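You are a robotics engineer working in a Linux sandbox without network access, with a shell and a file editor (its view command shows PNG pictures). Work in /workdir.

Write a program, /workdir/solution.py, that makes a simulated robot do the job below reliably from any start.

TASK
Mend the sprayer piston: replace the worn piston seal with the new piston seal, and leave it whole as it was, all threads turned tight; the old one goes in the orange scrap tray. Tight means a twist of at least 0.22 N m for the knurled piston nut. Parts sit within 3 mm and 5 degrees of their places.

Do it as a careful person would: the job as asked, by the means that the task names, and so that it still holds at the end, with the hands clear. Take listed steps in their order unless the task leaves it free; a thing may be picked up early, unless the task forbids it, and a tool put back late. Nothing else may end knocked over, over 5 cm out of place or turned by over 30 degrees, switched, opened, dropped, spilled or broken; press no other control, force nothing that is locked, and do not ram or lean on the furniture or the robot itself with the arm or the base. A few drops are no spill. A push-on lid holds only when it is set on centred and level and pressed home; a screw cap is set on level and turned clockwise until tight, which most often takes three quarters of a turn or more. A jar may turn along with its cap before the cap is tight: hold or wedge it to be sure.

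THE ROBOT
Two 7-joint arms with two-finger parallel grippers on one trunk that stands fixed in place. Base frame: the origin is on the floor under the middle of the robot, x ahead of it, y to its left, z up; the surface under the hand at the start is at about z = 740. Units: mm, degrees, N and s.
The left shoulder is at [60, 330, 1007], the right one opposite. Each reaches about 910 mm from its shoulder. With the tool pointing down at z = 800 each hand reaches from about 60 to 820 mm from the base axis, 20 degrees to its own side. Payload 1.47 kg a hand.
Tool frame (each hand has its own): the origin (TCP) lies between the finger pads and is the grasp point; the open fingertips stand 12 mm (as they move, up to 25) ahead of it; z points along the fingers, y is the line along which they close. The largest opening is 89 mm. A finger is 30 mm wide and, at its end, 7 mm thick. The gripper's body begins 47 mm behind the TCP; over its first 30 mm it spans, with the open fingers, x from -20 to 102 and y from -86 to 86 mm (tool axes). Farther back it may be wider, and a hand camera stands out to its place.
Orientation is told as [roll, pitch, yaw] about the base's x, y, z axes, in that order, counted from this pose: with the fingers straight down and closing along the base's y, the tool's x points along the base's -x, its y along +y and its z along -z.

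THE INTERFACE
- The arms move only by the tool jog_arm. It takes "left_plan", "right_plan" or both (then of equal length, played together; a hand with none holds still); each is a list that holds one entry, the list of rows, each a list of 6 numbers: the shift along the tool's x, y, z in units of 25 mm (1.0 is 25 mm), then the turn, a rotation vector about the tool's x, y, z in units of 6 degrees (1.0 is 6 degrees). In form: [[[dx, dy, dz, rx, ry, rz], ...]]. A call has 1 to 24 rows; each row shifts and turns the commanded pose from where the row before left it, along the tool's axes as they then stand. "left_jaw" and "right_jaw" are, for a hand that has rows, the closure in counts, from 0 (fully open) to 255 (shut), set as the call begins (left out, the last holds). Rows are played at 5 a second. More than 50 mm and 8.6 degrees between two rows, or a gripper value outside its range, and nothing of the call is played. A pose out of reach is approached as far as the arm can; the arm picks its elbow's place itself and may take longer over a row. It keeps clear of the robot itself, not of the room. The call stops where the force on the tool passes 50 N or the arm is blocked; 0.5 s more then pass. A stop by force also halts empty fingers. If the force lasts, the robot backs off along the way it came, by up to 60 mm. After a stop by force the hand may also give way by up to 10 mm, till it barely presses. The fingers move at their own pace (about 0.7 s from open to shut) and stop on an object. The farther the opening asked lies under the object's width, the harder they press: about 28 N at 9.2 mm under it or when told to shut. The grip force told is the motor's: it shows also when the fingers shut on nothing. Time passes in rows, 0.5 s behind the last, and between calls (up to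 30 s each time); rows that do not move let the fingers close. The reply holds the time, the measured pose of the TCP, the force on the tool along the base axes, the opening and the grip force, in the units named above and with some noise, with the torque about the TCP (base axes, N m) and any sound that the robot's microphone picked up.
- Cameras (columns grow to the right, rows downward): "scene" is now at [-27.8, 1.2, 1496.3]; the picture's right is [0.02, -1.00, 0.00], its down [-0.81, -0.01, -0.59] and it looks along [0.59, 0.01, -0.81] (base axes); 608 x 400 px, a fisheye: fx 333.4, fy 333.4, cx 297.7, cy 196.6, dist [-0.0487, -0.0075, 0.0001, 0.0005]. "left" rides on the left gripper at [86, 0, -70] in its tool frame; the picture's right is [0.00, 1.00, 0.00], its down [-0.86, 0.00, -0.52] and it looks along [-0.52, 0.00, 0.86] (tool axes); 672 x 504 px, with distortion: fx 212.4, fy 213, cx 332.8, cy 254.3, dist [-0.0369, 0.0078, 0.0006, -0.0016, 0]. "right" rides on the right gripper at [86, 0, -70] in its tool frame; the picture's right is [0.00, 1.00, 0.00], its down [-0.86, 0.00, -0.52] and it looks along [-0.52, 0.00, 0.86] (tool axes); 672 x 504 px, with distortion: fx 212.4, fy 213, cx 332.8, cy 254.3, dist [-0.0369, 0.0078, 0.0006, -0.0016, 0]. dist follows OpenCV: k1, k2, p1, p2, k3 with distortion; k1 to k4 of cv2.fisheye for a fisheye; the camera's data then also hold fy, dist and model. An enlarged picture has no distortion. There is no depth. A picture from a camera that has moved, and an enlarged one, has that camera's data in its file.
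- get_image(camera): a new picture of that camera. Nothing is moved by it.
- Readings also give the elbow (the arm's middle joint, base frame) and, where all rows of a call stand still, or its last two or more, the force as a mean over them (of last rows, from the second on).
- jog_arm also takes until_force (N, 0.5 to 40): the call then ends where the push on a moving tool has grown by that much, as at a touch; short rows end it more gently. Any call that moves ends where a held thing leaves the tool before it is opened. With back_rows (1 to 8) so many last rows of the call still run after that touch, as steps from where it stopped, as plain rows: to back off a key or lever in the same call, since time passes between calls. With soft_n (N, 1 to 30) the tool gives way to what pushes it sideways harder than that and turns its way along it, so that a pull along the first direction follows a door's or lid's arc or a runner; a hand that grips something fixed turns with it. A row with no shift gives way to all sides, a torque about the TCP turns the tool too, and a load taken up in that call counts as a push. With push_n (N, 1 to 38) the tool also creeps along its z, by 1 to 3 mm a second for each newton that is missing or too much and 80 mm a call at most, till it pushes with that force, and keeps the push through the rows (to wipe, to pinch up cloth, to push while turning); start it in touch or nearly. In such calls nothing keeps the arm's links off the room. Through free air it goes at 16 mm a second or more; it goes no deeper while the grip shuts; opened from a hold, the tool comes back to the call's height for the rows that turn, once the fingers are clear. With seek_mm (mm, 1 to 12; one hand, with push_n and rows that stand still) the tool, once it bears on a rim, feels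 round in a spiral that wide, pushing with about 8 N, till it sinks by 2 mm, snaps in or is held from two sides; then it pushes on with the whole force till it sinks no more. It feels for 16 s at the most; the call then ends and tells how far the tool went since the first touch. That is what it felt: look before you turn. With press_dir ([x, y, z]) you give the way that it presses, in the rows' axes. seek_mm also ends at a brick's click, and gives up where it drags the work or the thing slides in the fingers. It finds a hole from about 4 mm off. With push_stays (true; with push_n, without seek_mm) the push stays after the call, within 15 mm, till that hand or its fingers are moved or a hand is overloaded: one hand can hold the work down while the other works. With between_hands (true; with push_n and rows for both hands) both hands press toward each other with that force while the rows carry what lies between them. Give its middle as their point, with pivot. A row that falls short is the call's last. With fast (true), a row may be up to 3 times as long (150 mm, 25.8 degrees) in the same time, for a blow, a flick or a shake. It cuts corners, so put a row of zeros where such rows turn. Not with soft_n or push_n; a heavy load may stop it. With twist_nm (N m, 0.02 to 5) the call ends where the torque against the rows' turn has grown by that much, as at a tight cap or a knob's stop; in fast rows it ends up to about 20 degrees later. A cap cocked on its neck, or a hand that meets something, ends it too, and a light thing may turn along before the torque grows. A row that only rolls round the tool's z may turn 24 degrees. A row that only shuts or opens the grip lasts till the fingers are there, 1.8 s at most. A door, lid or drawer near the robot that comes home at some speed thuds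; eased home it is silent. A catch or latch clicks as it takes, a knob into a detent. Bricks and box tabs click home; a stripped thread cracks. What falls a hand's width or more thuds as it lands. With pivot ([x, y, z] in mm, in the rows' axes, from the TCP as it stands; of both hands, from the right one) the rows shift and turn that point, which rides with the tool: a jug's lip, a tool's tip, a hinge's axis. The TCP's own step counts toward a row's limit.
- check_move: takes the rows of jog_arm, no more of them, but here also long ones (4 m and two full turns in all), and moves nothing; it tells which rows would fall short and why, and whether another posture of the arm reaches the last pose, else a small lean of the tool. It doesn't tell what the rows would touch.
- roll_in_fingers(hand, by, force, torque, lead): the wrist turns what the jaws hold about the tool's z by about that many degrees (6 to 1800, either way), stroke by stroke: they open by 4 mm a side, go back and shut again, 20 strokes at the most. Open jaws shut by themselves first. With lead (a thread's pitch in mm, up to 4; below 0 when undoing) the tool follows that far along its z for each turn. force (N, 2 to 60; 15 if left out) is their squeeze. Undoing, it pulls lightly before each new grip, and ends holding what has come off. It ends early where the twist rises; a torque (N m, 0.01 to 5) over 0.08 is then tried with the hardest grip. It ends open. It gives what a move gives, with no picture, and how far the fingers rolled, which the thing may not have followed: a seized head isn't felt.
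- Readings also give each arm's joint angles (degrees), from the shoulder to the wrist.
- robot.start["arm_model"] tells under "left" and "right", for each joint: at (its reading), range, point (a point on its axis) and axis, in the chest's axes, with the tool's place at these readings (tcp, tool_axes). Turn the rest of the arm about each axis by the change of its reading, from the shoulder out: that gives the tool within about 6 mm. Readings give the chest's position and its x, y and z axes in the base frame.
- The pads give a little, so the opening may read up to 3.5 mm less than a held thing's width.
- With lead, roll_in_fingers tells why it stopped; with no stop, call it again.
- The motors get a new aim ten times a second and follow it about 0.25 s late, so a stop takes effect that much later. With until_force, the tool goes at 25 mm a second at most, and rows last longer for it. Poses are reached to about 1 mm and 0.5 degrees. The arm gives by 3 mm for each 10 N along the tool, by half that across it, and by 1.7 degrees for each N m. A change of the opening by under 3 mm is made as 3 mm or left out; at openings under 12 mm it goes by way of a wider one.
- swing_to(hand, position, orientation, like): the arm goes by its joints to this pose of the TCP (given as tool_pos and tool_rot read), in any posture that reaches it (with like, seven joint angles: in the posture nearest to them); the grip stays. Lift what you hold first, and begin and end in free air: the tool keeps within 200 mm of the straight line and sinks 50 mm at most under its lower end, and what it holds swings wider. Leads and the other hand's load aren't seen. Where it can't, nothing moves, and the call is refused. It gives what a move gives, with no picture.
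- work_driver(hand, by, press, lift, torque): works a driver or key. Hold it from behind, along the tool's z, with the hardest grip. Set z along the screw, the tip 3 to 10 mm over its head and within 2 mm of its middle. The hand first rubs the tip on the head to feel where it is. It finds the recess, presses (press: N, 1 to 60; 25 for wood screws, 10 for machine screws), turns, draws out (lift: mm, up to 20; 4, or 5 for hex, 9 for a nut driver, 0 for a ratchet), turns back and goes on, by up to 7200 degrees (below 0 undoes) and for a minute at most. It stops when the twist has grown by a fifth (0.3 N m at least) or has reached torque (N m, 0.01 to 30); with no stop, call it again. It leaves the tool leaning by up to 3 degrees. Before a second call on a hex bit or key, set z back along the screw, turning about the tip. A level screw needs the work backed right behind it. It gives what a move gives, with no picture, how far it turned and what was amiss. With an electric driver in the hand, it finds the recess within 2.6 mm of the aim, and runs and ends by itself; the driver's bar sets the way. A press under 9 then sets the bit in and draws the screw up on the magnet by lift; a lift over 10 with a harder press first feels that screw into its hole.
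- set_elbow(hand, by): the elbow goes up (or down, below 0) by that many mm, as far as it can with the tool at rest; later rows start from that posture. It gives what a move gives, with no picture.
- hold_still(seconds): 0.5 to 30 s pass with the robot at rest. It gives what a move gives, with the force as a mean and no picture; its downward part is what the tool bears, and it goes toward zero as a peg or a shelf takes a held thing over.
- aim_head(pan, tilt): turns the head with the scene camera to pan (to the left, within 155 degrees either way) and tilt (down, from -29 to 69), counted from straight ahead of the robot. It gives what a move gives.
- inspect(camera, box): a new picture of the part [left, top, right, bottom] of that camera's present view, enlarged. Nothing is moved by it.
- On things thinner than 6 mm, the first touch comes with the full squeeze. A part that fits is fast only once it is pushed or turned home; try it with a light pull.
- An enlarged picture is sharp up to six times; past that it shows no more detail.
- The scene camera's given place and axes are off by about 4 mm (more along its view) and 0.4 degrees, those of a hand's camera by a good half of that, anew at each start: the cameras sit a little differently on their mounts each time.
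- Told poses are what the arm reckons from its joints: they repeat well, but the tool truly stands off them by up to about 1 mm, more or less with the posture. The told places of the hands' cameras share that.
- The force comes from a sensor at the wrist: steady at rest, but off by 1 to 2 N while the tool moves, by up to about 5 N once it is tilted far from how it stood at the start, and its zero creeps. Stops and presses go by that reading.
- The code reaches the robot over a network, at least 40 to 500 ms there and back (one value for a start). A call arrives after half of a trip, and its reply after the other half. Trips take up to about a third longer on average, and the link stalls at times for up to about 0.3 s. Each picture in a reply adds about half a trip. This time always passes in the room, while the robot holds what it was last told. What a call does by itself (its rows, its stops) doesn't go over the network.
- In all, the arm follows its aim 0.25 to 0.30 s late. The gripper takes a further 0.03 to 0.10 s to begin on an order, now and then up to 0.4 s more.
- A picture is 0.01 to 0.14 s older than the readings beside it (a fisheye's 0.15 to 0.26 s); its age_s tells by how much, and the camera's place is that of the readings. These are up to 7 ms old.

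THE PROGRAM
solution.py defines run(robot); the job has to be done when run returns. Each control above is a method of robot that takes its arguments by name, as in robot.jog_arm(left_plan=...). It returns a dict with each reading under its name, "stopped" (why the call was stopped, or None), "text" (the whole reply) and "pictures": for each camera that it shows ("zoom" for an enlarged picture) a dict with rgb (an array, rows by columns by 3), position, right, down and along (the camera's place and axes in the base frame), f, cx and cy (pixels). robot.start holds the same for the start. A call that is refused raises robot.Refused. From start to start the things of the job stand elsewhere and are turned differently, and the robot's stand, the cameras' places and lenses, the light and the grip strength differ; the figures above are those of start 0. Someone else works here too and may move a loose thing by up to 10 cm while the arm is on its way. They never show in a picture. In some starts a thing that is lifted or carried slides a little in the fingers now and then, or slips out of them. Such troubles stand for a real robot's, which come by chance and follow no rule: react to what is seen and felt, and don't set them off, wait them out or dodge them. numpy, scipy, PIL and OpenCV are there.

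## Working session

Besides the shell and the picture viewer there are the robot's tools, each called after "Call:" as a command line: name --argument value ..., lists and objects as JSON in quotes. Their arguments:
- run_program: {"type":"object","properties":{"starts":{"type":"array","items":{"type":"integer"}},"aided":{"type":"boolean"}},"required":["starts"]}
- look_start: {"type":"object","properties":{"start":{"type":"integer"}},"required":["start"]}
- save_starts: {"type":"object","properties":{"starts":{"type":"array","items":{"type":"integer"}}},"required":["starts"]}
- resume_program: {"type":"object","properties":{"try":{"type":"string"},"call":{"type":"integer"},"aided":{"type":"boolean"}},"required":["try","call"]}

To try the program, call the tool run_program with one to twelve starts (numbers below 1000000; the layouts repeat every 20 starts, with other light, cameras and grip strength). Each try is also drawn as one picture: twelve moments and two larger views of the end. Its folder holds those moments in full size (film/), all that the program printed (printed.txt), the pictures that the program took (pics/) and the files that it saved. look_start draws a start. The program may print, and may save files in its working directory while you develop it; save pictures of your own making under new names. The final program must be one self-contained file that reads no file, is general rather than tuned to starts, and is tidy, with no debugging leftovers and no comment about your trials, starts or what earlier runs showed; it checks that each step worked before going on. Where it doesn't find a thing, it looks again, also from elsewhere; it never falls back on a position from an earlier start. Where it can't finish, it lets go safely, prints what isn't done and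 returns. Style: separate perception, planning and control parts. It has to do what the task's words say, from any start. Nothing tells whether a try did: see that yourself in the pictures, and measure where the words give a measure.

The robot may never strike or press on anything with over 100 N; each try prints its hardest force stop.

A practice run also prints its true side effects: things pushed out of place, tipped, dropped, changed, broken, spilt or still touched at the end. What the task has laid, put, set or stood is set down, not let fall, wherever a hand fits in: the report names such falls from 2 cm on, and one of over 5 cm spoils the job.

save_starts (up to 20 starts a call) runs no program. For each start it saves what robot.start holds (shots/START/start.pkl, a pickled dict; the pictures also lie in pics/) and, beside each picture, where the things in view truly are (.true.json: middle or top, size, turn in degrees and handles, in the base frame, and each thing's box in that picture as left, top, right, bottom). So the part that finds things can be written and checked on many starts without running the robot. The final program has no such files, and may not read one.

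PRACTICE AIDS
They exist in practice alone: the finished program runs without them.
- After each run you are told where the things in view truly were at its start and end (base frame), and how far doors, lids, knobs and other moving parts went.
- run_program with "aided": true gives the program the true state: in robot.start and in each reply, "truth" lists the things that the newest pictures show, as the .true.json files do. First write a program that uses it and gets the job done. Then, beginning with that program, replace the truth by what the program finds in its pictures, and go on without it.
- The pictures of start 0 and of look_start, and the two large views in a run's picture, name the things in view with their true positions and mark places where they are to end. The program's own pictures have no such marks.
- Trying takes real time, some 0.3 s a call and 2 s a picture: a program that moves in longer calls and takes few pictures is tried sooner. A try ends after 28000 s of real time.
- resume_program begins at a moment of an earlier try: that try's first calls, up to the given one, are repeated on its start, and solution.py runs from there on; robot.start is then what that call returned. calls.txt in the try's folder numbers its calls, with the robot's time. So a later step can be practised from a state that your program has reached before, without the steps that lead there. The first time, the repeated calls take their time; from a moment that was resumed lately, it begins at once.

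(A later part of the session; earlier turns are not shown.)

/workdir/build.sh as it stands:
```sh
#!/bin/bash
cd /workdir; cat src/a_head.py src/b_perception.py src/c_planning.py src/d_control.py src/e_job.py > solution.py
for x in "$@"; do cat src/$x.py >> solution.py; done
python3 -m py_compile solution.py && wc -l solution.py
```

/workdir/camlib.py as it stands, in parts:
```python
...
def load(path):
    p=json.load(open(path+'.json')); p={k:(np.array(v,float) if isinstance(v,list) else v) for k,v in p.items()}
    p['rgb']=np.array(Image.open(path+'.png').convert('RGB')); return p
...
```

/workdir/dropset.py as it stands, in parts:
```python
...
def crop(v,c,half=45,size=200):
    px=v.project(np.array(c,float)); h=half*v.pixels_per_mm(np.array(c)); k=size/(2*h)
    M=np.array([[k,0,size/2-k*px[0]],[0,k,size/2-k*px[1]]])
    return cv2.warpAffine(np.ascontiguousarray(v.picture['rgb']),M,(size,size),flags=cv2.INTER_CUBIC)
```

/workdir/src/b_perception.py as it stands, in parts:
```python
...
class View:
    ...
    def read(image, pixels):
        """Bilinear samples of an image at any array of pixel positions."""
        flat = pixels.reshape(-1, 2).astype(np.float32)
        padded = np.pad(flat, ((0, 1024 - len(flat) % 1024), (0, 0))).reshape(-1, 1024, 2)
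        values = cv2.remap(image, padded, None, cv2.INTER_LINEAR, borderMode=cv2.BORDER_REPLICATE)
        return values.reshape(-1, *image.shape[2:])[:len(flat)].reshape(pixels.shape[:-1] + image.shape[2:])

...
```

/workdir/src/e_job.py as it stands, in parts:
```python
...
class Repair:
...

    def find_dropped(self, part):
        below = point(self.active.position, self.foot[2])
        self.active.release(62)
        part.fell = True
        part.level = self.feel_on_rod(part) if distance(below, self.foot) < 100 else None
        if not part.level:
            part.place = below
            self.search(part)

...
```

View /workdir/runs/025_start1004/film.png

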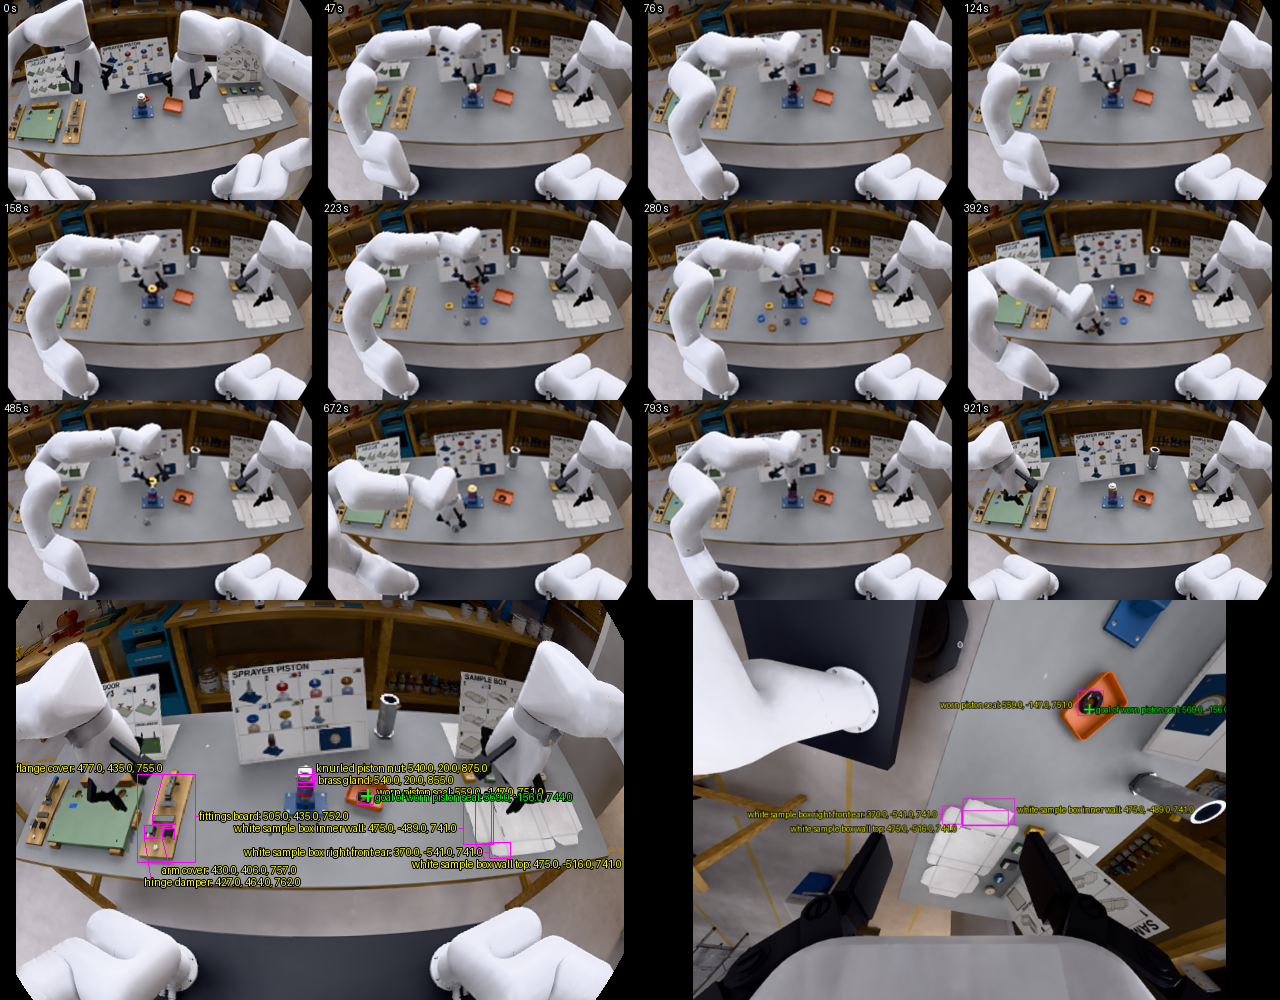

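```bash
cd /workdir && python3 - <<'E'
import glob,json,os
for d in sorted(glob.glob('runs/025_*')):
    fs=sorted(glob.glob(d+'/pics/*.json'))
    fs=[f for f in fs if 'true' not in f]
    calls=open(d+'/calls.txt').read()
    z=[]
    for f in fs:
        j=json.load(open(f))
        if 'zoom' in f: z.append((os.path.basename(f)[:3],round(j['cy'])))
    print(d[5:],'aim_head',calls.count('aim_head'),'swing',calls.count('swing_to'),z)
E
ls runs/025_start1004/pics | grep png | tr '\n' ' '
```

```text
025_start1000 aim_head 1 swing 3 [('005', 275), ('072', 146), ('087', 146), ('105', 146), ('119', 146), ('136', 146), ('166', 146), ('168', 146), ('183', 146), ('186', 146), ('199', 146), ('201', 146), ('218', 146), ('220', 146), ('237', 146), ('239', 146), ('253', 146), ('255', 146)]
025_start1001 aim_head 1 swing 7 [('005', 275), ('067', 146), ('081', 146), ('097', 146), ('113', 146), ('129', 146), ('166', 146), ('182', 146), ('184', 146), ('198', 146), ('201', 146), ('218', 146), ('220', 146), ('234', 146), ('236', 146), ('252', 146), ('254', 146), ('269', 146), ('271', 146)]
025_start1002 aim_head 2 swing 4 [('005', 275), ('068', 146), ('084', 146), ('100', 146), ('112', 326), ('130', 146), ('146', 146), ('164', 146), ('166', 146), ('180', 146), ('182', 146), ('191', 326), ('196', 146), ('199', 146), ('215', 146), ('217', 146), ('233', 146), ('236', 146), ('259', 275), ('262', 326), ('266', 326), ('271', 146), ('273', 146)]
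025_start1003 aim_head 1 swing 3 [('005', 275), ('070', 146), ('088', 146), ('105', 146), ('121', 146), ('138', 146), ('156', 146), ('158', 146), ('174', 146), ('176', 146), ('191', 146), ('193', 146), ('206', 146), ('208', 146), ('225', 146), ('227', 146), ('243', 146), ('245', 146)]
025_start1004 aim_head 2 swing 4 [('005', 275), ('019', 275), ('082', 146), ('099', 146), ('115', 146), ('132', 146), ('149', 146), ('167', 146), ('169', 146), ('186', 146), ('188', 146), ('203', 146), ('205', 146), ('218', 146), ('220', 146), ('234', 146), ('242', 326), ('247', 146), ('249', 146), ('263', 146), ('270', 326), ('286', 326), ('289', 326), ('304', 326), ('307', 326), ('322', 326), ('326', 326), ('331', 146), ('333', 146), ('348', 326), ('353', 146), ('355', 146)]
025_start1005 aim_head 1 swing 3 [('005', 275), ('063', 326), ('081', 326), ('085', 326), ('101', 326), ('105', 326), ('121', 326), ('125', 326), ('145', 146), ('162', 146), ('178', 146), ('194', 146), ('210', 146), ('228', 146), ('230', 146), ('248', 326), ('253', 146), ('255', 146), ('270', 146), ('273', 146), ('289', 146), ('291', 146), ('303', 146), ('306', 146), ('313', 326), ('318', 146), ('320', 146)]
025_start1006 aim_head 1 swing 3 [('005', 275), ('065', 146), ('080', 146), ('097', 146), ('113', 146), ('130', 146), ('148', 146), ('151', 146), ('165', 146), ('168', 146), ('183', 146), ('185', 146), ('202', 146), ('204', 146), ('217', 146), ('219', 146), ('235', 146), ('238', 146)]
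025_start1007 aim_head 1 swing 3 [('005', 275), ('074', 146), ('090', 146), ('105', 146), ('120', 146), ('137', 146), ('155', 146), ('157', 146), ('171', 146), ('173', 146), ('187', 146), ('189', 146), ('203', 146), ('206', 146), ('219', 146), ('221', 146), ('234', 146), ('236', 146)]
025_start1008 aim_head 1 swing 3 [('005', 275), ('067', 146), ('084', 146), ('100', 146), ('115', 146), ('129', 146), ('147', 146), ('149', 146), ('166', 146), ('169', 146), ('185', 146), ('188', 146), ('204', 146), ('206', 146), ('219', 146), ('222', 146), ('261', 146), ('263', 146)]
025_start1009 aim_head 1 swing 3 [('004', 275), ('066', 146), ('080', 146), ('097', 146), ('112', 146), ('130', 146), ('148', 146), ('150', 146), ('167', 146), ('169', 146), ('184', 146), ('187', 146), ('200', 146), ('202', 146), ('219', 146), ('221', 146), ('235', 146), ('237', 146)]
000_left.png 000_right.png 000_scene.png 005_zoom.png 007_left.png 010_left.png 019_zoom.png 022_left.png 064_left.png 082_zoom.png 084_left.png 099_zoom.png 102_left.png 115_zoom.png 117_left.png 132_zoom.png 134_left.png 149_zoom.png 151_left.png 158_left.png 162_left.png 167_zoom.png 169_zoom.png 181_left.png 186_zoom.png 188_zoom.png 197_left.png 203_zoom.png 205_zoom.png 213_left.png 218_zoom.png 220_zoom.png 229_left.png 234_zoom.png 239_left.png 242_zoom.png 247_zoom.png 249_zoom.png 257_left.png 263_zoom.png 267_left.png 270_zoom.png 276_left.png 286_zoom.png 289_zoom.png 294_left.png 304_zoom.png 307_zoom.png 313_left.png 322_zoom.png 326_zoom.png 331_zoom.png 333_zoom.png 341_left.png 348_zoom.png 353_zoom.png 355_zoom.png 426_left.png 428_left.png 
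```

```bash
cd /workdir && cat sheet.py; python3 - <<'E'
from PIL import Image, ImageDraw
import glob
def sheet(items,out,W=300,H=240,cols=5):
    rows=(len(items)+cols-1)//cols
    im=Image.new('RGB',(W*cols,H*rows))
    for i,(d,n) in enumerate(items):
        f=glob.glob(f'runs/{d}/pics/{n}_*.png')[0]
        p=Image.open(f).convert('RGB'); p.thumbnail((W,H)); ImageDraw.Draw(p).text((3,3),d[-4:]+' '+n,fill=(255,255,0))
        im.paste(p,(i%cols*W,i//cols*H))
    im.save(out)
a='025_start1004'
sheet([(a,n) for n in '229 234 239 242 247 249 257 263 267 270 276 286 289 304 307 322 326 331 333 341'.split()],'v/s1004.png')
E
ls runs/025_start1005/pics | grep png | tr '\n' ' '; echo; ls runs/025_start1008/pics | grep png | tr '\n' ' '; echo; ls runs/025_start1002/pics | grep png | tr '\n' ' '; echo; ls runs/025_start1001/pics | grep png | tr '\n' ' '
```

```text
import sys
from PIL import Image
def sheet(out,files,cols=3,w=448,rot=False):
    ims=[Image.open(f).convert('RGB') for f in files]
    if rot: ims=[i.rotate(180) for i in ims]
    ims=[i.resize((w,int(i.height*w/i.width)),Image.LANCZOS) for i in ims]
    h=max(i.height for i in ims); rows=(len(ims)+cols-1)//cols
    W=Image.new('RGB',(w*cols,h*rows))
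    for k,i in enumerate(ims): W.paste(i,(w*(k%cols),h*(k//cols)))
    W.save(out)
if __name__=='__main__':
    sheet(sys.argv[1],sys.argv[4:],int(sys.argv[2]),int(sys.argv[3]))
000_left.png 000_right.png 000_scene.png 005_zoom.png 007_left.png 010_left.png 052_left.png 059_left.png 063_zoom.png 070_left.png 081_zoom.png 085_zoom.png 091_left.png 101_zoom.png 105_zoom.png 111_left.png 121_zoom.png 125_zoom.png 131_left.png 145_zoom.png 147_left.png 162_zoom.png 164_left.png 178_zoom.png 181_left.png 194_zoom.png 196_left.png 210_zoom.png 212_left.png 219_left.png 222_left.png 228_zoom.png 230_zoom.png 237_left.png 245_left.png 248_zoom.png 253_zoom.png 255_zoom.png 265_left.png 270_zoom.png 273_zoom.png 283_left.png 289_zoom.png 291_zoom.png 298_left.png 303_zoom.png 306_zoom.png 313_zoom.png 318_zoom.png 320_zoom.png 393_left.png 395_left.png 
000_left.png 000_right.png 000_scene.png 005_zoom.png 007_left.png 010_left.png 052_left.png 067_zoom.png 069_left.png 084_zoom.png 086_left.png 100_zoom.png 102_left.png 115_zoom.png 117_left.png 129_zoom.png 131_left.png 138_left.png 141_left.png 147_zoom.png 149_zoom.png 161_left.png 166_zoom.png 169_zoom.png 180_left.png 185_zoom.png 188_zoom.png 199_left.png 204_zoom.png 206_zoom.png 214_left.png 219_zoom.png 222_zoom.png 232_left.png 240_left.png 243_left.png 247_left.png 250_left.png 252_left.png 255_left.png 261_zoom.png 263_zoom.png 337_left.png 339_left.png 
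000_left.png 000_right.png 000_scene.png 005_zoom.png 007_left.png 010_left.png 052_left.png 068_zoom.png 070_left.png 084_zoom.png 086_left.png 100_zoom.png 103_left.png 108_left.png 112_zoom.png 117_left.png 130_zoom.png 132_left.png 146_zoom.png 148_left.png 155_left.png 159_left.png 164_zoom.png 166_zoom.png 174_left.png 180_zoom.png 182_zoom.png 191_zoom.png 196_zoom.png 199_zoom.png 210_left.png 215_zoom.png 217_zoom.png 228_left.png 233_zoom.png 236_zoom.png 246_left.png 254_left.png 259_zoom.png 262_zoom.png 266_zoom.png 271_zoom.png 273_zoom.png 346_left.png 348_left.png 
000_left.png 000_right.png 000_scene.png 005_zoom.png 007_left.png 010_left.png 052_left.png 067_zoom.png 069_left.png 081_zoom.png 084_left.png 097_zoom.png 099_left.png 113_zoom.png 115_left.png 129_zoom.png 131_left.png 142_right.png 147_right.png 154_right.png 161_left.png 166_zoom.png 169_left.png 176_left.png 182_zoom.png 184_zoom.png 193_left.png 198_zoom.png 201_zoom.png 213_left.png 218_zoom.png 220_zoom.png 229_left.png 234_zoom.png 236_zoom.png 247_left.png 252_zoom.png 254_zoom.png 263_left.png 269_zoom.png 271_zoom.png 342_right.png 346_left.png 
```

View /workdir/v/s1004.png

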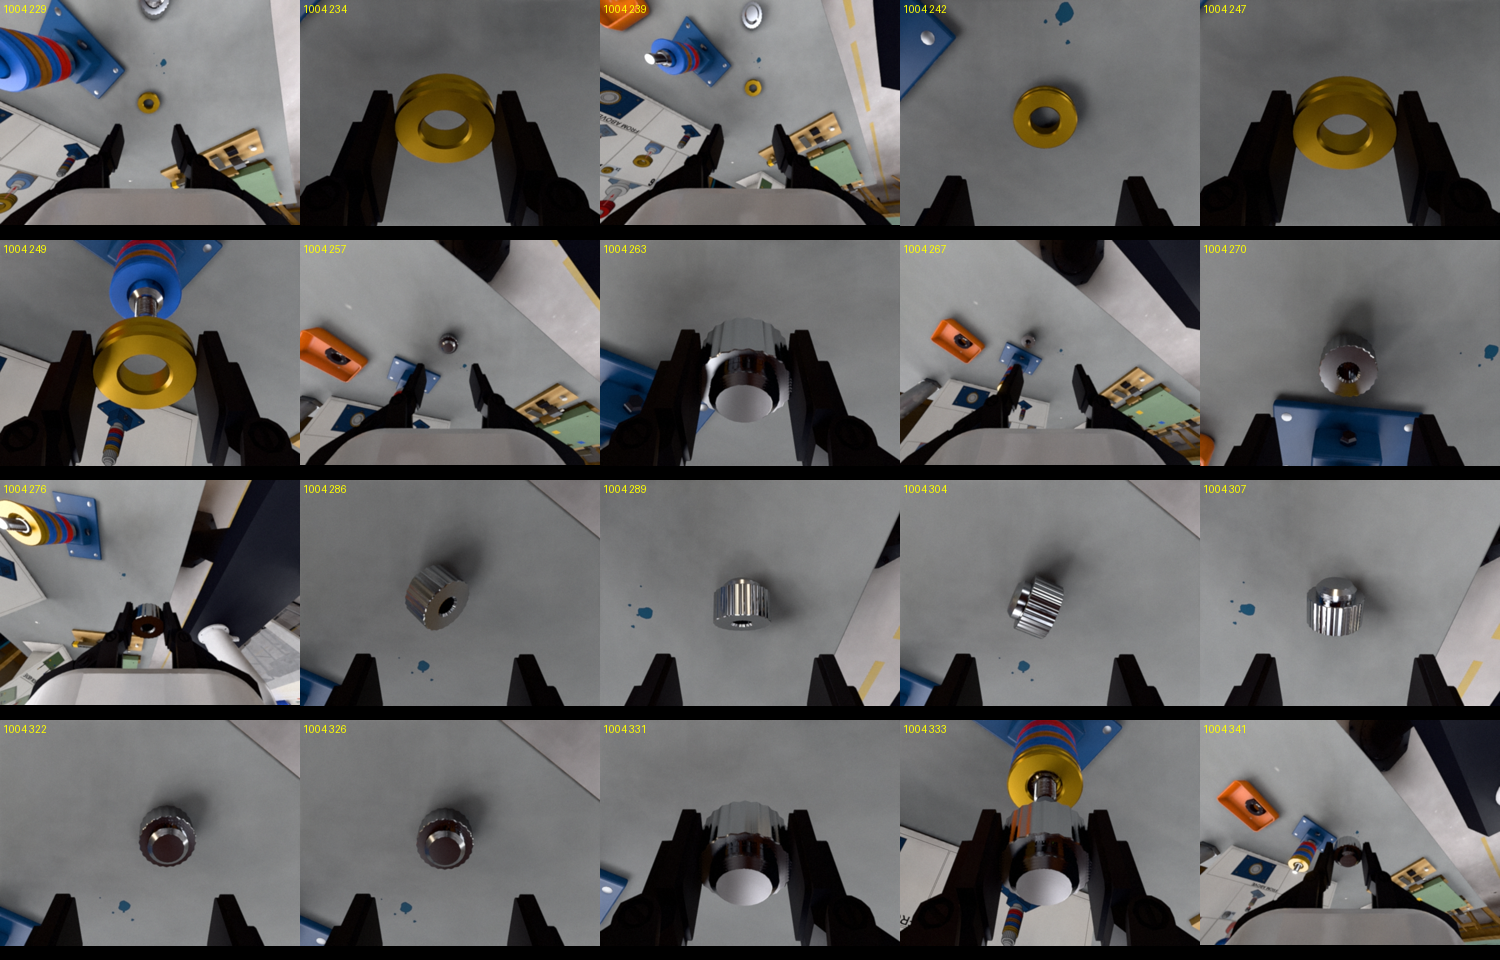

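```bash
cd /workdir && python3 - <<'E'
p='src/e_job.py'; s=open(p).read()
old="""    def find_dropped(self, part):
        below ="""
new="""    def find_dropped(self, part):
        print(f"The {part.shape.name} has slipped out of the fingers; looking for it.")
        below ="""
assert s.count(old)==1
open(p,'w').write(s.replace(old,new))
E
./build.sh && md5sum solution.py && cp -r src bak/src_026 && cp solution.py bak/solution_026.py
```

```text
1357 solution.py
53b5d563046664a78d6ed2feeed15541  solution.py
```

Call:
run_program --starts '[1010,1011,1012,1013,1014,1015,1016,1017,1018,1019]'

```text
start 1010: the program ran to its end; ended at 658 s after 315 calls; force stops 0; side effects: none; picture: runs/026_start1010/film.png
truly, at the start (base frame, mm): new piston seal middle [423.0, -63.0, 747.0], turned 109.0 degrees; blue packing ring middle [540.0, 70.0, 821.0], turned -90.0 degrees; leather packing ring middle [540.0, 70.0, 832.0], turned -90.0 degrees; blue packing ring middle [540.0, 70.0, 843.0], turned -90.0 degrees; brass gland middle [540.0, 70.0, 855.0], turned -90.0 degrees; knurled piston nut middle [540.0, 70.0, 875.0], turned -90.0 degrees; worn piston seal middle [540.0, 70.0, 809.0], turned -90.0 degrees; scrap top [533.0, -117.0, 744.0], turned 88.0 degrees; orange scrap tray middle [533.0, -117.0, 752.0], turned 88.0 degrees
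truly, at the end (base frame, mm): new piston seal middle [540.0, 70.0, 809.0], turned 128.0 degrees; blue packing ring middle [540.0, 70.0, 821.0], turned -105.0 degrees; leather packing ring middle [540.0, 70.0, 832.0], turned -76.0 degrees; blue packing ring middle [540.0, 70.0, 843.0], turned -164.0 degrees; brass gland middle [540.0, 70.0, 855.0], turned -104.0 degrees; knurled piston nut middle [540.0, 70.0, 875.0], turned 137.0 degrees; worn piston seal middle [533.0, -118.0, 751.0], turned -101.0 degrees; scrap top [533.0, -117.0, 744.0], turned 88.0 degrees; arm cover middle [430.0, 456.0, 757.0], turned -90.0 degrees; door buffer middle [380.0, 485.0, 752.0], turned -90.0 degrees; white sample box right front ear middle [370.0, -491.0, 741.0], turned to -0.0 degrees (shut 90.0, open 0.0); hinge damper middle [427.0, 514.0, 762.0], turned -90.0 degrees; white sample box inner wall middle [475.0, -439.0, 741.0], turned to 0.0 degrees (shut 90.0, open 0.0); flange cover middle [477.0, 485.0, 755.0], turned -90.0 degrees; white sample box wall top middle [475.0, -466.0, 741.0], turned to -0.0 degrees (shut 90.0, open 0.0); white sample box front wall middle [475.0, -493.0, 741.0], turned to -0.0 degrees (shut 90.0, open 0.0)
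truly, parts that move: white sample box right front ear turns from 90 (shut) to 0 (open) degrees: -0 at the start, -0 to -0 on the way, -0 at the end; white sample box inner wall turns from 90 (shut) to 0 (open) degrees: 0 at the start, 0 to 0 on the way, 0 at the end; white sample box wall top turns from 90 (shut) to 0 (open) degrees: -0 at the start, -0 to -0 on the way, -0 at the end; white sample box front wall turns from 90 (shut) to 0 (open) degrees: -0 at the start, -0 to -0 on the way, -0 at the end; white sample box left front ear turns from 90 (shut) to 0 (open) degrees: -0 at the start, -0 to -0 on the way, -0 at the end
The blue packing ring has slipped out of the fingers; looking for it.
The blue packing ring has slipped out of the fingers; looking for it.
The nut has borne a twist of 0.53 N m.
The piston is whole on its new seal, the nut is tight and the worn seal is in the scrap tray.

start 1011: the program ran to its end; ended at 750 s after 333 calls; force stops 0; side effects: none; picture: runs/026_start1011/film.png
truly, at the start (base frame, mm): new piston seal middle [502.0, 23.0, 747.0], turned -116.0 degrees; blue packing ring middle [640.0, 20.0, 821.0], turned -90.0 degrees; leather packing ring middle [640.0, 20.0, 832.0], turned -90.0 degrees; blue packing ring middle [640.0, 20.0, 843.0], turned -90.0 degrees; brass gland middle [640.0, 20.0, 855.0], turned -90.0 degrees; knurled piston nut middle [640.0, 20.0, 875.0], turned -90.0 degrees; worn piston seal middle [640.0, 20.0, 809.0], turned -90.0 degrees; scrap top [681.0, -144.0, 744.0], turned -95.0 degrees; arm cover middle [530.0, 406.0, 757.0], turned -90.0 degrees; door buffer middle [480.0, 435.0, 752.0], turned -90.0 degrees; flange cover middle [577.0, 435.0, 755.0],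 turned -90.0 degrees; hinge damper middle [527.0, 464.0, 762.0], turned -90.0 degrees
truly, at the end (base frame, mm): new piston seal middle [640.0, 20.0, 809.0], turned -111.0 degrees; blue packing ring middle [640.0, 20.0, 821.0], turned -121.0 degrees; leather packing ring middle [640.0, 20.0, 832.0], turned -105.0 degrees; blue packing ring middle [640.0, 20.0, 843.0], turned -76.0 degrees; brass gland middle [640.0, 20.0, 855.0], turned -100.0 degrees; knurled piston nut middle [640.0, 20.0, 875.0], turned 126.0 degrees; worn piston seal middle [679.0, -139.0, 751.0], turned -52.0 degrees; scrap top [681.0, -144.0, 744.0], turned -95.0 degrees; door buffer middle [480.0, 435.0, 752.0], turned -90.0 degrees; arm cover middle [530.0, 406.0, 757.0], turned -90.0 degrees; hinge damper middle [527.0, 464.0, 762.0], turned -90.0 degrees; white sample box right front ear middle [470.0, -541.0, 741.0], turned to -0.0 degrees (shut 90.0, open 0.0); flange cover middle [577.0, 435.0, 755.0], turned -90.0 degrees
truly, parts that move: white sample box right front ear turns from 90 (shut) to 0 (open) degrees: -0 at the start, -0 to -0 on the way, -0 at the end; white sample box inner wall turns from 90 (shut) to 0 (open) degrees: 0 at the start, 0 to 0 on the way, 0 at the end; white sample box wall top turns from 90 (shut) to 0 (open) degrees: -0 at the start, -0 to -0 on the way, -0 at the end; white sample box front wall turns from 90 (shut) to 0 (open) degrees: -0 at the start, -0 to -0 on the way, -0 at the end; white sample box left front ear turns from 90 (shut) to 0 (open) degrees: -0 at the start, -0 to -0 on the way, -0 at the end
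The brass gland has slipped out of the fingers; looking for it.
The brass gland has slipped out of the fingers; looking for it.
The nut has borne a twist of 0.42 N m.
The piston is whole on its new seal, the nut is tight and the worn seal is in the scrap tray.

start 1012: the program ran to its end; ended at 695 s after 311 calls; force stops 0; side effects: none; picture: runs/026_start1012/film.png
truly, at the start (base frame, mm): new piston seal middle [566.0, -19.0, 747.0], turned 73.0 degrees; blue packing ring middle [640.0, 20.0, 821.0], turned -90.0 degrees; leather packing ring middle [640.0, 20.0, 832.0], turned -90.0 degrees; blue packing ring middle [640.0, 20.0, 843.0], turned -90.0 degrees; brass gland middle [640.0, 20.0, 855.0], turned -90.0 degrees; knurled piston nut middle [640.0, 20.0, 875.0], turned -90.0 degrees; worn piston seal middle [640.0, 20.0, 809.0], turned -90.0 degrees; scrap top [636.0, -203.0, 744.0], turned -59.0 degrees
truly, at the end (base frame, mm): new piston seal middle [640.0, 20.0, 809.0], turned 110.0 degrees; blue packing ring middle [640.0, 20.0, 821.0], turned -105.0 degrees; leather packing ring middle [640.0, 20.0, 832.0], turned -75.0 degrees; blue packing ring middle [640.0, 20.0, 843.0], turned -94.0 degrees; brass gland middle [640.0, 20.0, 855.0], turned -86.0 degrees; knurled piston nut middle [640.0, 20.0, 875.0], turned 139.0 degrees; worn piston seal middle [634.0, -203.0, 751.0], turned -165.0 degrees; scrap top [636.0, -203.0, 744.0], turned -59.0 degrees; door buffer middle [480.0, 435.0, 752.0], turned -90.0 degrees; arm cover middle [530.0, 406.0, 757.0], turned -90.0 degrees; hinge damper middle [527.0, 464.0, 762.0], turned -90.0 degrees; white sample box right front ear middle [470.0, -541.0, 741.0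], turned to -0.0 degrees (shut 90.0, open 0.0); flange cover middle [577.0, 435.0, 755.0], turned -90.0 degrees
truly, parts that move: white sample box right front ear turns from 90 (shut) to 0 (open) degrees: -0 at the start, -0 to -0 on the way, -0 at the end; white sample box inner wall turns from 90 (shut) to 0 (open) degrees: 0 at the start, 0 to 0 on the way, 0 at the end; white sample box wall top turns from 90 (shut) to 0 (open) degrees: -0 at the start, -0 to -0 on the way, -0 at the end; white sample box left front ear turns from 90 (shut) to 0 (open) degrees: -0 at the start, -0 to -0 on the way, -0 at the end; white sample box front wall turns from 90 (shut) to 0 (open) degrees: -0 at the start, -0 to -0 on the way, -0 at the end
The brass gland has slipped out of the fingers; looking for it.
The nut has borne a twist of 0.45 N m.
The piston is whole on its new seal, the nut is tight and the worn seal is in the scrap tray.

start 1013: the program ran to its end; ended at 562 s after 282 calls; force stops 0; side effects: none; picture: runs/026_start1013/film.png
truly, at the start (base frame, mm): new piston seal middle [412.0, 68.0, 747.0], turned -108.0 degrees; blue packing ring middle [540.0, 120.0, 821.0], turned -90.0 degrees; leather packing ring middle [540.0, 120.0, 832.0], turned -90.0 degrees; blue packing ring middle [540.0, 120.0, 843.0], turned -90.0 degrees; brass gland middle [540.0, 120.0, 855.0], turned -90.0 degrees; knurled piston nut middle [540.0, 120.0, 875.0], turned -90.0 degrees; worn piston seal middle [540.0, 120.0, 809.0], turned -90.0 degrees; scrap top [603.0, -62.0, 744.0], turned -119.0 degrees; arm cover middle [430.0, 506.0, 757.0], turned -90.0 degrees
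truly, at the end (base frame, mm): new piston seal middle [540.0, 120.0, 809.0], turned -95.0 degrees; blue packing ring middle [540.0, 120.0, 821.0], turned -109.0 degrees; leather packing ring middle [540.0, 120.0, 832.0], turned -99.0 degrees; blue packing ring middle [540.0, 120.0, 843.0], turned -74.0 degrees; brass gland middle [540.0, 120.0, 855.0], turned -104.0 degrees; knurled piston nut middle [540.0, 120.0, 875.0], turned -127.0 degrees; worn piston seal middle [604.0, -60.0, 751.0], turned -16.0 degrees; scrap top [603.0, -62.0, 744.0], turned -119.0 degrees; white sample box right front ear middle [370.0, -441.0, 741.0], turned to -0.0 degrees (shut 90.0, open 0.0); white sample box inner wall middle [475.0, -390.0, 741.0], turned to 0.0 degrees (shut 90.0, open 0.0); arm cover middle [430.0, 506.0, 757.0], turned -90.0 degrees; white sample box wall top middle [475.0, -416.0, 741.0], turned to -0.0 degrees (shut 90.0, open 0.0); door buffer middle [380.0, 535.0, 752.0], turned -90.0 degrees; white sample box front wall middle [475.0, -443.0, 741.0], turned to -0.0 degrees (shut 90.0, open 0.0); white sample box right side middle [370.0, -548.0, 741.0], turned to 0.0 degrees (shut 90.0, open 0.0); hinge damper middle [427.0, 564.0, 762.0], turned -90.0 degrees
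truly, parts that move: white sample box right front ear turns from 90 (shut) to 0 (open) degrees: -0 at the start, -0 to -0 on the way, -0 at the end; white sample box inner wall turns from 90 (shut) to 0 (open) degrees: 0 at the start, 0 to 0 on the way, 0 at the end; white sample box wall top turns from 90 (shut) to 0 (open) degrees: -0 at the start, -0 to -0 on the way, -0 at the end; white sample box front wall turns from 90 (shut) to 0 (open) degrees: -0 at the start, -0 to -0 on the way, -0 at the end; white sample box right side turns from 90 (shut) to 0 (open) degrees: 0 at the start, 0 to 0 on the way, 0 at the end; white sample box left front ear turns from 90 (shut) to 0 (open) degrees: -0 at the start, -0 to -0 on the way, -0 at the end
The nut has borne a twist of 0.45 N m.
The piston is whole on its new seal, the nut is tight and the worn seal is in the scrap tray.

start 1014: the program ran to its end; ended at 693 s after 295 calls; force stops 0; side effects: none; picture: runs/026_start1014/film.png
truly, at the start (base frame, mm): new piston seal middle [586.0, -51.0, 747.0], turned 5.0 degrees; blue packing ring middle [540.0, 70.0, 821.0], turned -90.0 degrees; leather packing ring middle [540.0, 70.0, 832.0], turned -90.0 degrees; blue packing ring middle [540.0, 70.0, 843.0], turned -90.0 degrees; brass gland middle [540.0, 70.0, 855.0], turned -90.0 degrees; knurled piston nut middle [540.0, 70.0, 875.0], turned -90.0 degrees; worn piston seal middle [540.0, 70.0, 809.0], turned -90.0 degrees; scrap top [593.0, -163.0, 744.0], turned -106.0 degrees
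truly, at the end (base frame, mm): new piston seal middle [540.0, 70.0, 809.0], turned -7.0 degrees; blue packing ring middle [540.0, 70.0, 821.0], turned -76.0 degrees; leather packing ring middle [540.0, 70.0, 832.0], turned -92.0 degrees; blue packing ring middle [540.0, 70.0, 843.0], turned -76.0 degrees; brass gland middle [540.0, 70.0, 855.0], turned -108.0 degrees; knurled piston nut middle [540.0, 70.0, 875.0], turned 121.0 degrees; worn piston seal middle [592.0, -160.0, 751.0], turned -95.0 degrees; scrap top [593.0, -163.0, 744.0], turned -106.0 degrees; arm cover middle [430.0, 456.0, 757.0], turned -90.0 degrees; door buffer middle [380.0, 485.0, 752.0], turned -90.0 degrees; white sample box right front ear middle [370.0, -491.0, 741.0], turned to -0.0 degrees (shut 90.0, open 0.0); hinge damper middle [427.0, 514.0, 762.0], turned -90.0 degrees; white sample box inner wall middle [475.0, -440.0, 741.0], turned to 0.0 degrees (shut 90.0, open 0.0); flange cover middle [477.0, 485.0, 755.0], turned -90.0 degrees; white sample box wall top middle [475.0, -466.0, 741.0], turned to -0.0 degrees (shut 90.0, open 0.0); white sample box front wall middle [475.0, -493.0, 741.0], turned to -0.0 degrees (shut 90.0, open 0.0)
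truly, parts that move: white sample box right front ear turns from 90 (shut) to 0 (open) degrees: -0 at the start, -0 to -0 on the way, -0 at the end; white sample box inner wall turns from 90 (shut) to 0 (open) degrees: 0 at the start, 0 to 0 on the way, 0 at the end; white sample box wall top turns from 90 (shut) to 0 (open) degrees: -0 at the start, -0 to -0 on the way, -0 at the end; white sample box front wall turns from 90 (shut) to 0 (open) degrees: -0 at the start, -0 to -0 on the way, -0 at the end; white sample box left front ear turns from 90 (shut) to 0 (open) degrees: -0 at the start, -0 to -0 on the way, -0 at the end
The nut has borne a twist of 0.46 N m.
The piston is whole on its new seal, the nut is tight and the worn seal is in the scrap tray.

start 1015: the program ran to its end; ended at 690 s after 280 calls; force stops 0; side effects: none; picture: runs/026_start1015/film.png
truly, at the start (base frame, mm): new piston seal middle [698.0, 107.0, 747.0], turned 6.0 degrees; blue packing ring middle [590.0, 120.0, 821.0], turned -90.0 degrees; leather packing ring middle [590.0, 120.0, 832.0], turned -90.0 degrees; blue packing ring middle [590.0, 120.0, 843.0], turned -90.0 degrees; brass gland middle [590.0, 120.0, 855.0], turned -90.0 degrees; knurled piston nut middle [590.0, 120.0, 875.0], turned -90.0 degrees; worn piston seal middle [590.0, 120.0, 809.0], turned -90.0 degrees; scrap top [543.0, -66.0, 744.0], turned -79.0 degrees; arm cover middle [480.0, 506.0, 757.0], turned -90.0 degrees; door buffer middle [430.0, 535.0, 752.0], turned -90.0 degrees; flange cover middle [527.0, 535.0, 755.0], turned -90.0 degrees; hinge damper middle [477.0, 564.0, 762.0], turned -90.0 degrees
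truly, at the end (base frame, mm): new piston seal middle [590.0, 120.0, 809.0], turned 3.0 degrees; blue packing ring middle [590.0, 120.0, 821.0], turned -105.0 degrees; leather packing ring middle [590.0, 120.0, 832.0], turned -94.0 degrees; blue packing ring middle [590.0, 120.0, 843.0], turned -122.0 degrees; brass gland middle [590.0, 120.0, 855.0], turned -80.0 degrees; knurled piston nut middle [590.0, 120.0, 875.0], turned 137.0 degrees; worn piston seal middle [542.0, -70.0, 751.0], turned -103.0 degrees; scrap top [543.0, -66.0, 744.0], turned -79.0 degrees; white sample box right front ear middle [420.0, -441.0, 741.0], turned to -0.0 degrees (shut 90.0, open 0.0); door buffer middle [430.0, 535.0, 752.0], turned -90.0 degrees; arm cover middle [480.0, 506.0, 757.0], turned -90.0 degrees; white sample box inner wall middle [525.0, -390.0, 741.0], turned to 0.0 degrees (shut 90.0, open 0.0); white sample box wall top middle [525.0, -416.0, 741.0], turned to -0.0 degrees (shut 90.0, open 0.0); white sample box front wall middle [525.0, -443.0, 741.0], turned to -0.0 degrees (shut 90.0, open 0.0); white sample box right side middle [420.0, -548.0, 741.0], turned to 0.0 degrees (shut 90.0, open 0.0); hinge damper middle [477.0, 564.0, 762.0], turned -90.0 degrees
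truly, parts that move: white sample box right front ear turns from 90 (shut) to 0 (open) degrees: -0 at the start, -0 to -0 on the way, -0 at the end; white sample box inner wall turns from 90 (shut) to 0 (open) degrees: 0 at the start, 0 to 0 on the way, 0 at the end; white sample box wall top turns from 90 (shut) to 0 (open) degrees: -0 at the start, -0 to -0 on the way, -0 at the end; white sample box front wall turns from 90 (shut) to 0 (open) degrees: -0 at the start, -0 to -0 on the way, -0 at the end; white sample box right side turns from 90 (shut) to 0 (open) degrees: 0 at the start, 0 to 0 on the way, 0 at the end; white sample box left front ear turns from 90 (shut) to 0 (open) degrees: -0 at the start, -0 to -0 on the way, -0 at the end
The blue packing ring has slipped out of the fingers; looking for it.
The nut has borne a twist of 0.46 N m.
The piston is whole on its new seal, the nut is tight and the worn seal is in the scrap tray.

start 1016: the program ran to its end; ended at 655 s after 305 calls; force stops 0; side effects: none; picture: runs/026_start1016/film.png
truly, at the start (base frame, mm): new piston seal middle [444.0, -99.0, 747.0], turned -146.0 degrees; blue packing ring middle [540.0, -30.0, 821.0], turned -90.0 degrees; leather packing ring middle [540.0, -30.0, 832.0], turned -90.0 degrees; blue packing ring middle [540.0, -30.0, 843.0], turned -90.0 degrees; brass gland middle [540.0, -30.0, 855.0], turned -90.0 degrees; knurled piston nut middle [540.0, -30.0, 875.0], turned -90.0 degrees; worn piston seal middle [540.0, -30.0, 809.0], turned -90.0 degrees; scrap top [581.0, -202.0, 744.0], turned 88.0 degrees; arm cover middle [430.0, 356.0, 757.0], turned -90.0 degrees; leaflet middle [759.0, 4.0, 873.0], turned -89.0 degrees
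truly, at the end (base frame, mm): new piston seal middle [540.0, -30.0, 809.0], turned -134.0 degrees; blue packing ring middle [540.0, -30.0, 821.0], turned -74.0 degrees; leather packing ring middle [540.0, -30.0, 832.0], turned -100.0 degrees; blue packing ring middle [540.0, -30.0, 843.0], turned -55.0 degrees; brass gland middle [540.0, -30.0, 855.0], turned -101.0 degrees; knurled piston nut middle [540.0, -30.0, 875.0], turned 130.0 degrees; worn piston seal middle [584.0, -204.0, 751.0], turned -79.0 degrees; scrap top [581.0, -202.0, 744.0], turned 88.0 degrees; door buffer middle [380.0, 385.0, 752.0], turned -90.0 degrees; arm cover middle [430.0, 356.0, 757.0], turned -90.0 degrees; hinge damper middle [427.0, 414.0, 762.0], turned -90.0 degrees; flange cover middle [477.0, 385.0, 755.0], turned -90.0 degrees; fittings board middle [505.0, 385.0, 752.0], turned -90.0 degrees; yellow taped hinge middle [585.0, 385.0, 766.0], turned -90.0 degrees; white sample box inner wall middle [475.0, -539.0, 741.0], turned to 0.0 degrees (shut 90.0, open 0.0); white sample box right front ear middle [370.0, -591.0, 741.0], turned to -0.0 degrees (shut 90.0, open 0.0)
truly, parts that move: white sample box inner wall turns from 90 (shut) to 0 (open) degrees: 0 at the start, 0 to 0 on the way, 0 at the end; white sample box right front ear turns from 90 (shut) to 0 (open) degrees: -0 at the start, -0 to -0 on the way, -0 at the end; white sample box wall top turns from 90 (shut) to 0 (open) degrees: -0 at the start, -0 to -0 on the way, -0 at the end; white sample box front wall turns from 90 (shut) to 0 (open) degrees: -0 at the start, -0 to -0 on the way, -0 at the end
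The nut has borne a twist of 0.42 N m.
The piston is whole on its new seal, the nut is tight and the worn seal is in the scrap tray.

start 1017: the program ran to its end; ended at 578 s after 287 calls; force stops 0; side effects: none; picture: runs/026_start1017/film.png
truly, at the start (base frame, mm): new piston seal middle [550.0, 38.0, 747.0], turned -113.0 degrees; blue packing ring middle [640.0, 120.0, 821.0], turned -90.0 degrees; leather packing ring middle [640.0, 120.0, 832.0], turned -90.0 degrees; blue packing ring middle [640.0, 120.0, 843.0], turned -90.0 degrees; brass gland middle [640.0, 120.0, 855.0], turned -90.0 degrees; knurled piston nut middle [640.0, 120.0, 875.0], turned -90.0 degrees; worn piston seal middle [640.0, 120.0, 809.0], turned -90.0 degrees; scrap top [612.0, -95.0, 744.0], turned -71.0 degrees; arm cover middle [530.0, 506.0, 757.0], turned -90.0 degrees
truly, at the end (base frame, mm): new piston seal middle [640.0, 120.0, 809.0], turned -103.0 degrees; blue packing ring middle [640.0, 120.0, 821.0], turned -105.0 degrees; leather packing ring middle [640.0, 120.0, 832.0], turned -72.0 degrees; blue packing ring middle [640.0, 120.0, 843.0], turned -95.0 degrees; brass gland middle [640.0, 120.0, 855.0], turned -53.0 degrees; knurled piston nut middle [640.0, 120.0, 875.0], turned 136.0 degrees; worn piston seal middle [606.0, -91.0, 751.0], turned -148.0 degrees; scrap top [612.0, -95.0, 744.0], turned -71.0 degrees; white sample box right front ear middle [470.0, -441.0, 741.0], turned to -0.0 degrees (shut 90.0, open 0.0); door buffer middle [480.0, 535.0, 752.0], turned -90.0 degrees; arm cover middle [530.0, 506.0, 757.0], turned -90.0 degrees; white sample box right side middle [470.0, -548.0, 741.0], turned to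 0.0 degrees (shut 90.0, open 0.0); white sample box inner wall middle [575.0, -390.0, 741.0], turned to 0.0 degrees (shut 90.0, open 0.0)
truly, parts that move: white sample box right front ear turns from 90 (shut) to 0 (open) degrees: -0 at the start, -0 to -0 on the way, -0 at the end; white sample box right side turns from 90 (shut) to 0 (open) degrees: 0 at the start, 0 to 0 on the way, 0 at the end; white sample box inner wall turns from 90 (shut) to 0 (open) degrees: 0 at the start, 0 to 0 on the way, 0 at the end; white sample box wall top turns from 90 (shut) to 0 (open) degrees: -0 at the start, -0 to -0 on the way, -0 at the end; white sample box front wall turns from 90 (shut) to 0 (open) degrees: -0 at the start, -0 to -0 on the way, -0 at the end; white sample box left front ear turns from 90 (shut) to 0 (open) degrees: -0 at the start, -0 to -0 on the way, -0 at the end
The brass gland has slipped out of the fingers; looking for it.
The nut has borne a twist of 0.46 N m.
The piston is whole on its new seal, the nut is tight and the worn seal is in the scrap tray.

start 1018: the program ran to its end; ended at 661 s after 298 calls; force stops 0; side effects: none; picture: runs/026_start1018/film.png
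truly, at the start (base frame, mm): new piston seal middle [580.0, -201.0, 747.0], turned 62.0 degrees; blue packing ring middle [690.0, 70.0, 821.0], turned -90.0 degrees; leather packing ring middle [690.0, 70.0, 832.0], turned -90.0 degrees; blue packing ring middle [690.0, 70.0, 843.0], turned -90.0 degrees; brass gland middle [690.0, 70.0, 855.0], turned -90.0 degrees; knurled piston nut middle [690.0, 70.0, 875.0], turned -90.0 degrees; worn piston seal middle [690.0, 70.0, 809.0], turned -90.0 degrees; scrap top [736.0, -143.0, 744.0], turned -123.0 degrees
truly, at the end (base frame, mm): new piston seal middle [690.0, 70.0, 809.0], turned 78.0 degrees; blue packing ring middle [690.0, 70.0, 821.0], turned -104.0 degrees; leather packing ring middle [690.0, 70.0, 832.0], turned -94.0 degrees; blue packing ring middle [690.0, 70.0, 843.0], turned -99.0 degrees; brass gland middle [690.0, 70.0, 855.0], turned -80.0 degrees; knurled piston nut middle [690.0, 70.0, 875.0], turned 141.0 degrees; worn piston seal middle [725.0, -146.0, 751.0], turned -117.0 degrees; scrap top [736.0, -143.0, 744.0], turned -123.0 degrees; door buffer middle [530.0, 485.0, 752.0], turned -90.0 degrees; white sample box right front ear middle [520.0, -491.0, 741.0], turned to -0.0 degrees (shut 90.0, open 0.0)
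truly, parts that move: white sample box right front ear turns from 90 (shut) to 0 (open) degrees: -0 at the start, -0 to -0 on the way, -0 at the end; white sample box inner wall turns from 90 (shut) to 0 (open) degrees: 0 at the start, 0 to 0 on the way, 0 at the end; white sample box wall top turns from 90 (shut) to 0 (open) degrees: -0 at the start, -0 to -0 on the way, -0 at the end; white sample box left front ear turns from 90 (shut) to 0 (open) degrees: -0 at the start, -0 to -0 on the way, -0 at the end; white sample box front wall turns from 90 (shut) to 0 (open) degrees: -0 at the start, -0 to -0 on the way, -0 at the end
The nut has borne a twist of 0.46 N m.
The piston is whole on its new seal, the nut is tight and the worn seal is in the scrap tray.

start 1019: the program ran to its end; ended at 598 s after 280 calls; force stops 0; side effects: none; picture: runs/026_start1019/film.png
truly, at the start (base frame, mm): new piston seal middle [392.0, -150.0, 747.0], turned -59.0 degrees; blue packing ring middle [490.0, 70.0, 821.0], turned -90.0 degrees; leather packing ring middle [490.0, 70.0, 832.0], turned -90.0 degrees; blue packing ring middle [490.0, 70.0, 843.0], turned -90.0 degrees; brass gland middle [490.0, 70.0, 855.0], turned -90.0 degrees; knurled piston nut middle [490.0, 70.0, 875.0], turned -90.0 degrees; worn piston seal middle [490.0, 70.0, 809.0], turned -90.0 degrees; scrap top [516.0, -115.0, 744.0], turned -141.0 degrees; orange scrap tray middle [516.0, -115.0, 752.0], turned -141.0 degrees; leaflet middle [745.0, 94.0, 873.0], turned -99.0 degrees; arm cover middle [380.0, 456.0, 757.0], turned -90.0 degrees; flange cover middle [427.0, 485.0, 755.0], turned -90.0 degrees; yellow taped hinge middle [535.0, 485.0, 766.0],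 turned -90.0 degrees
truly, at the end (base frame, mm): new piston seal middle [490.0, 70.0, 809.0], turned -35.0 degrees; blue packing ring middle [490.0, 70.0, 821.0], turned -116.0 degrees; leather packing ring middle [490.0, 70.0, 832.0], turned -106.0 degrees; blue packing ring middle [490.0, 70.0, 843.0], turned -75.0 degrees; brass gland middle [490.0, 70.0, 855.0], turned -105.0 degrees; knurled piston nut middle [490.0, 70.0, 875.0], turned 136.0 degrees; worn piston seal middle [514.0, -112.0, 751.0], turned -29.0 degrees; scrap top [516.0, -115.0, 744.0], turned -141.0 degrees; arm cover middle [380.0, 456.0, 757.0], turned -90.0 degrees; door buffer middle [330.0, 485.0, 752.0], turned -90.0 degrees; hinge damper middle [377.0, 514.0, 762.0], turned -90.0 degrees; white sample box inner wall middle [425.0, -439.0, 741.0], turned to 0.0 degrees (shut 90.0, open 0.0); white sample box right front ear middle [320.0, -491.0, 741.0], turned to -0.0 degrees (shut 90.0, open 0.0); flange cover middle [427.0, 485.0, 755.0], turned -90.0 degrees; white sample box wall top middle [425.0, -466.0, 741.0], turned to -0.0 degrees (shut 90.0, open 0.0); white sample box front wall middle [425.0, -493.0, 741.0], turned to -0.0 degrees (shut 90.0, open 0.0)
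truly, parts that move: white sample box inner wall turns from 90 (shut) to 0 (open) degrees: 0 at the start, 0 to 0 on the way, 0 at the end; white sample box right front ear turns from 90 (shut) to 0 (open) degrees: -0 at the start, -0 to -0 on the way, -0 at the end; white sample box wall top turns from 90 (shut) to 0 (open) degrees: -0 at the start, -0 to -0 on the way, -0 at the end; white sample box front wall turns from 90 (shut) to 0 (open) degrees: -0 at the start, -0 to -0 on the way, -0 at the end; white sample box right side turns from 90 (shut) to 0 (open) degrees: 0 at the start, 0 to 0 on the way, 0 at the end; white sample box left front ear turns from 90 (shut) to 0 (open) degrees: -0 at the start, -0 to -0 on the way, -0 at the end
The nut has borne a twist of 0.41 N m.
The piston is whole on its new seal, the nut is tight and the worn seal is in the scrap tray.
```

```bash
cd /workdir && python3 - <<'E'
from PIL import Image, ImageDraw
import glob,json,numpy as np,importlib.util
spec=importlib.util.spec_from_file_location('s','solution.py'); S=importlib.util.module_from_spec(spec)
import sys; sys.modules['s']=S; spec.loader.exec_module(S)
W=300
im=Image.new('RGB',(W*5,(225+200)*2))
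for i,d in enumerate(sorted(glob.glob('runs/026_*'))):
    fs=sorted(f for f in glob.glob(d+'/pics/*.png') if 'left' in f or 'right' in f)
    p=Image.open(fs[-1]).convert('RGB').crop((216,110,456,290)).resize((W,225),Image.LANCZOS).rotate(180)
    ImageDraw.Draw(p).text((3,3),d[-4:],fill=(255,255,0))
    e=Image.open(sorted(glob.glob(d+'/film/*.png'))[-1]).convert('RGB')
    w,h=e.size
    e=e.crop((int(w*.2),int(h*.2),int(w*.8),int(h*.8))).resize((W,200),Image.LANCZOS)
    x,y=i%5*W,i//5*425
    im.paste(p,(x,y)); im.paste(e,(x,y+225))
im.save('v/end026.png')
E
```

```text
(no output)
```

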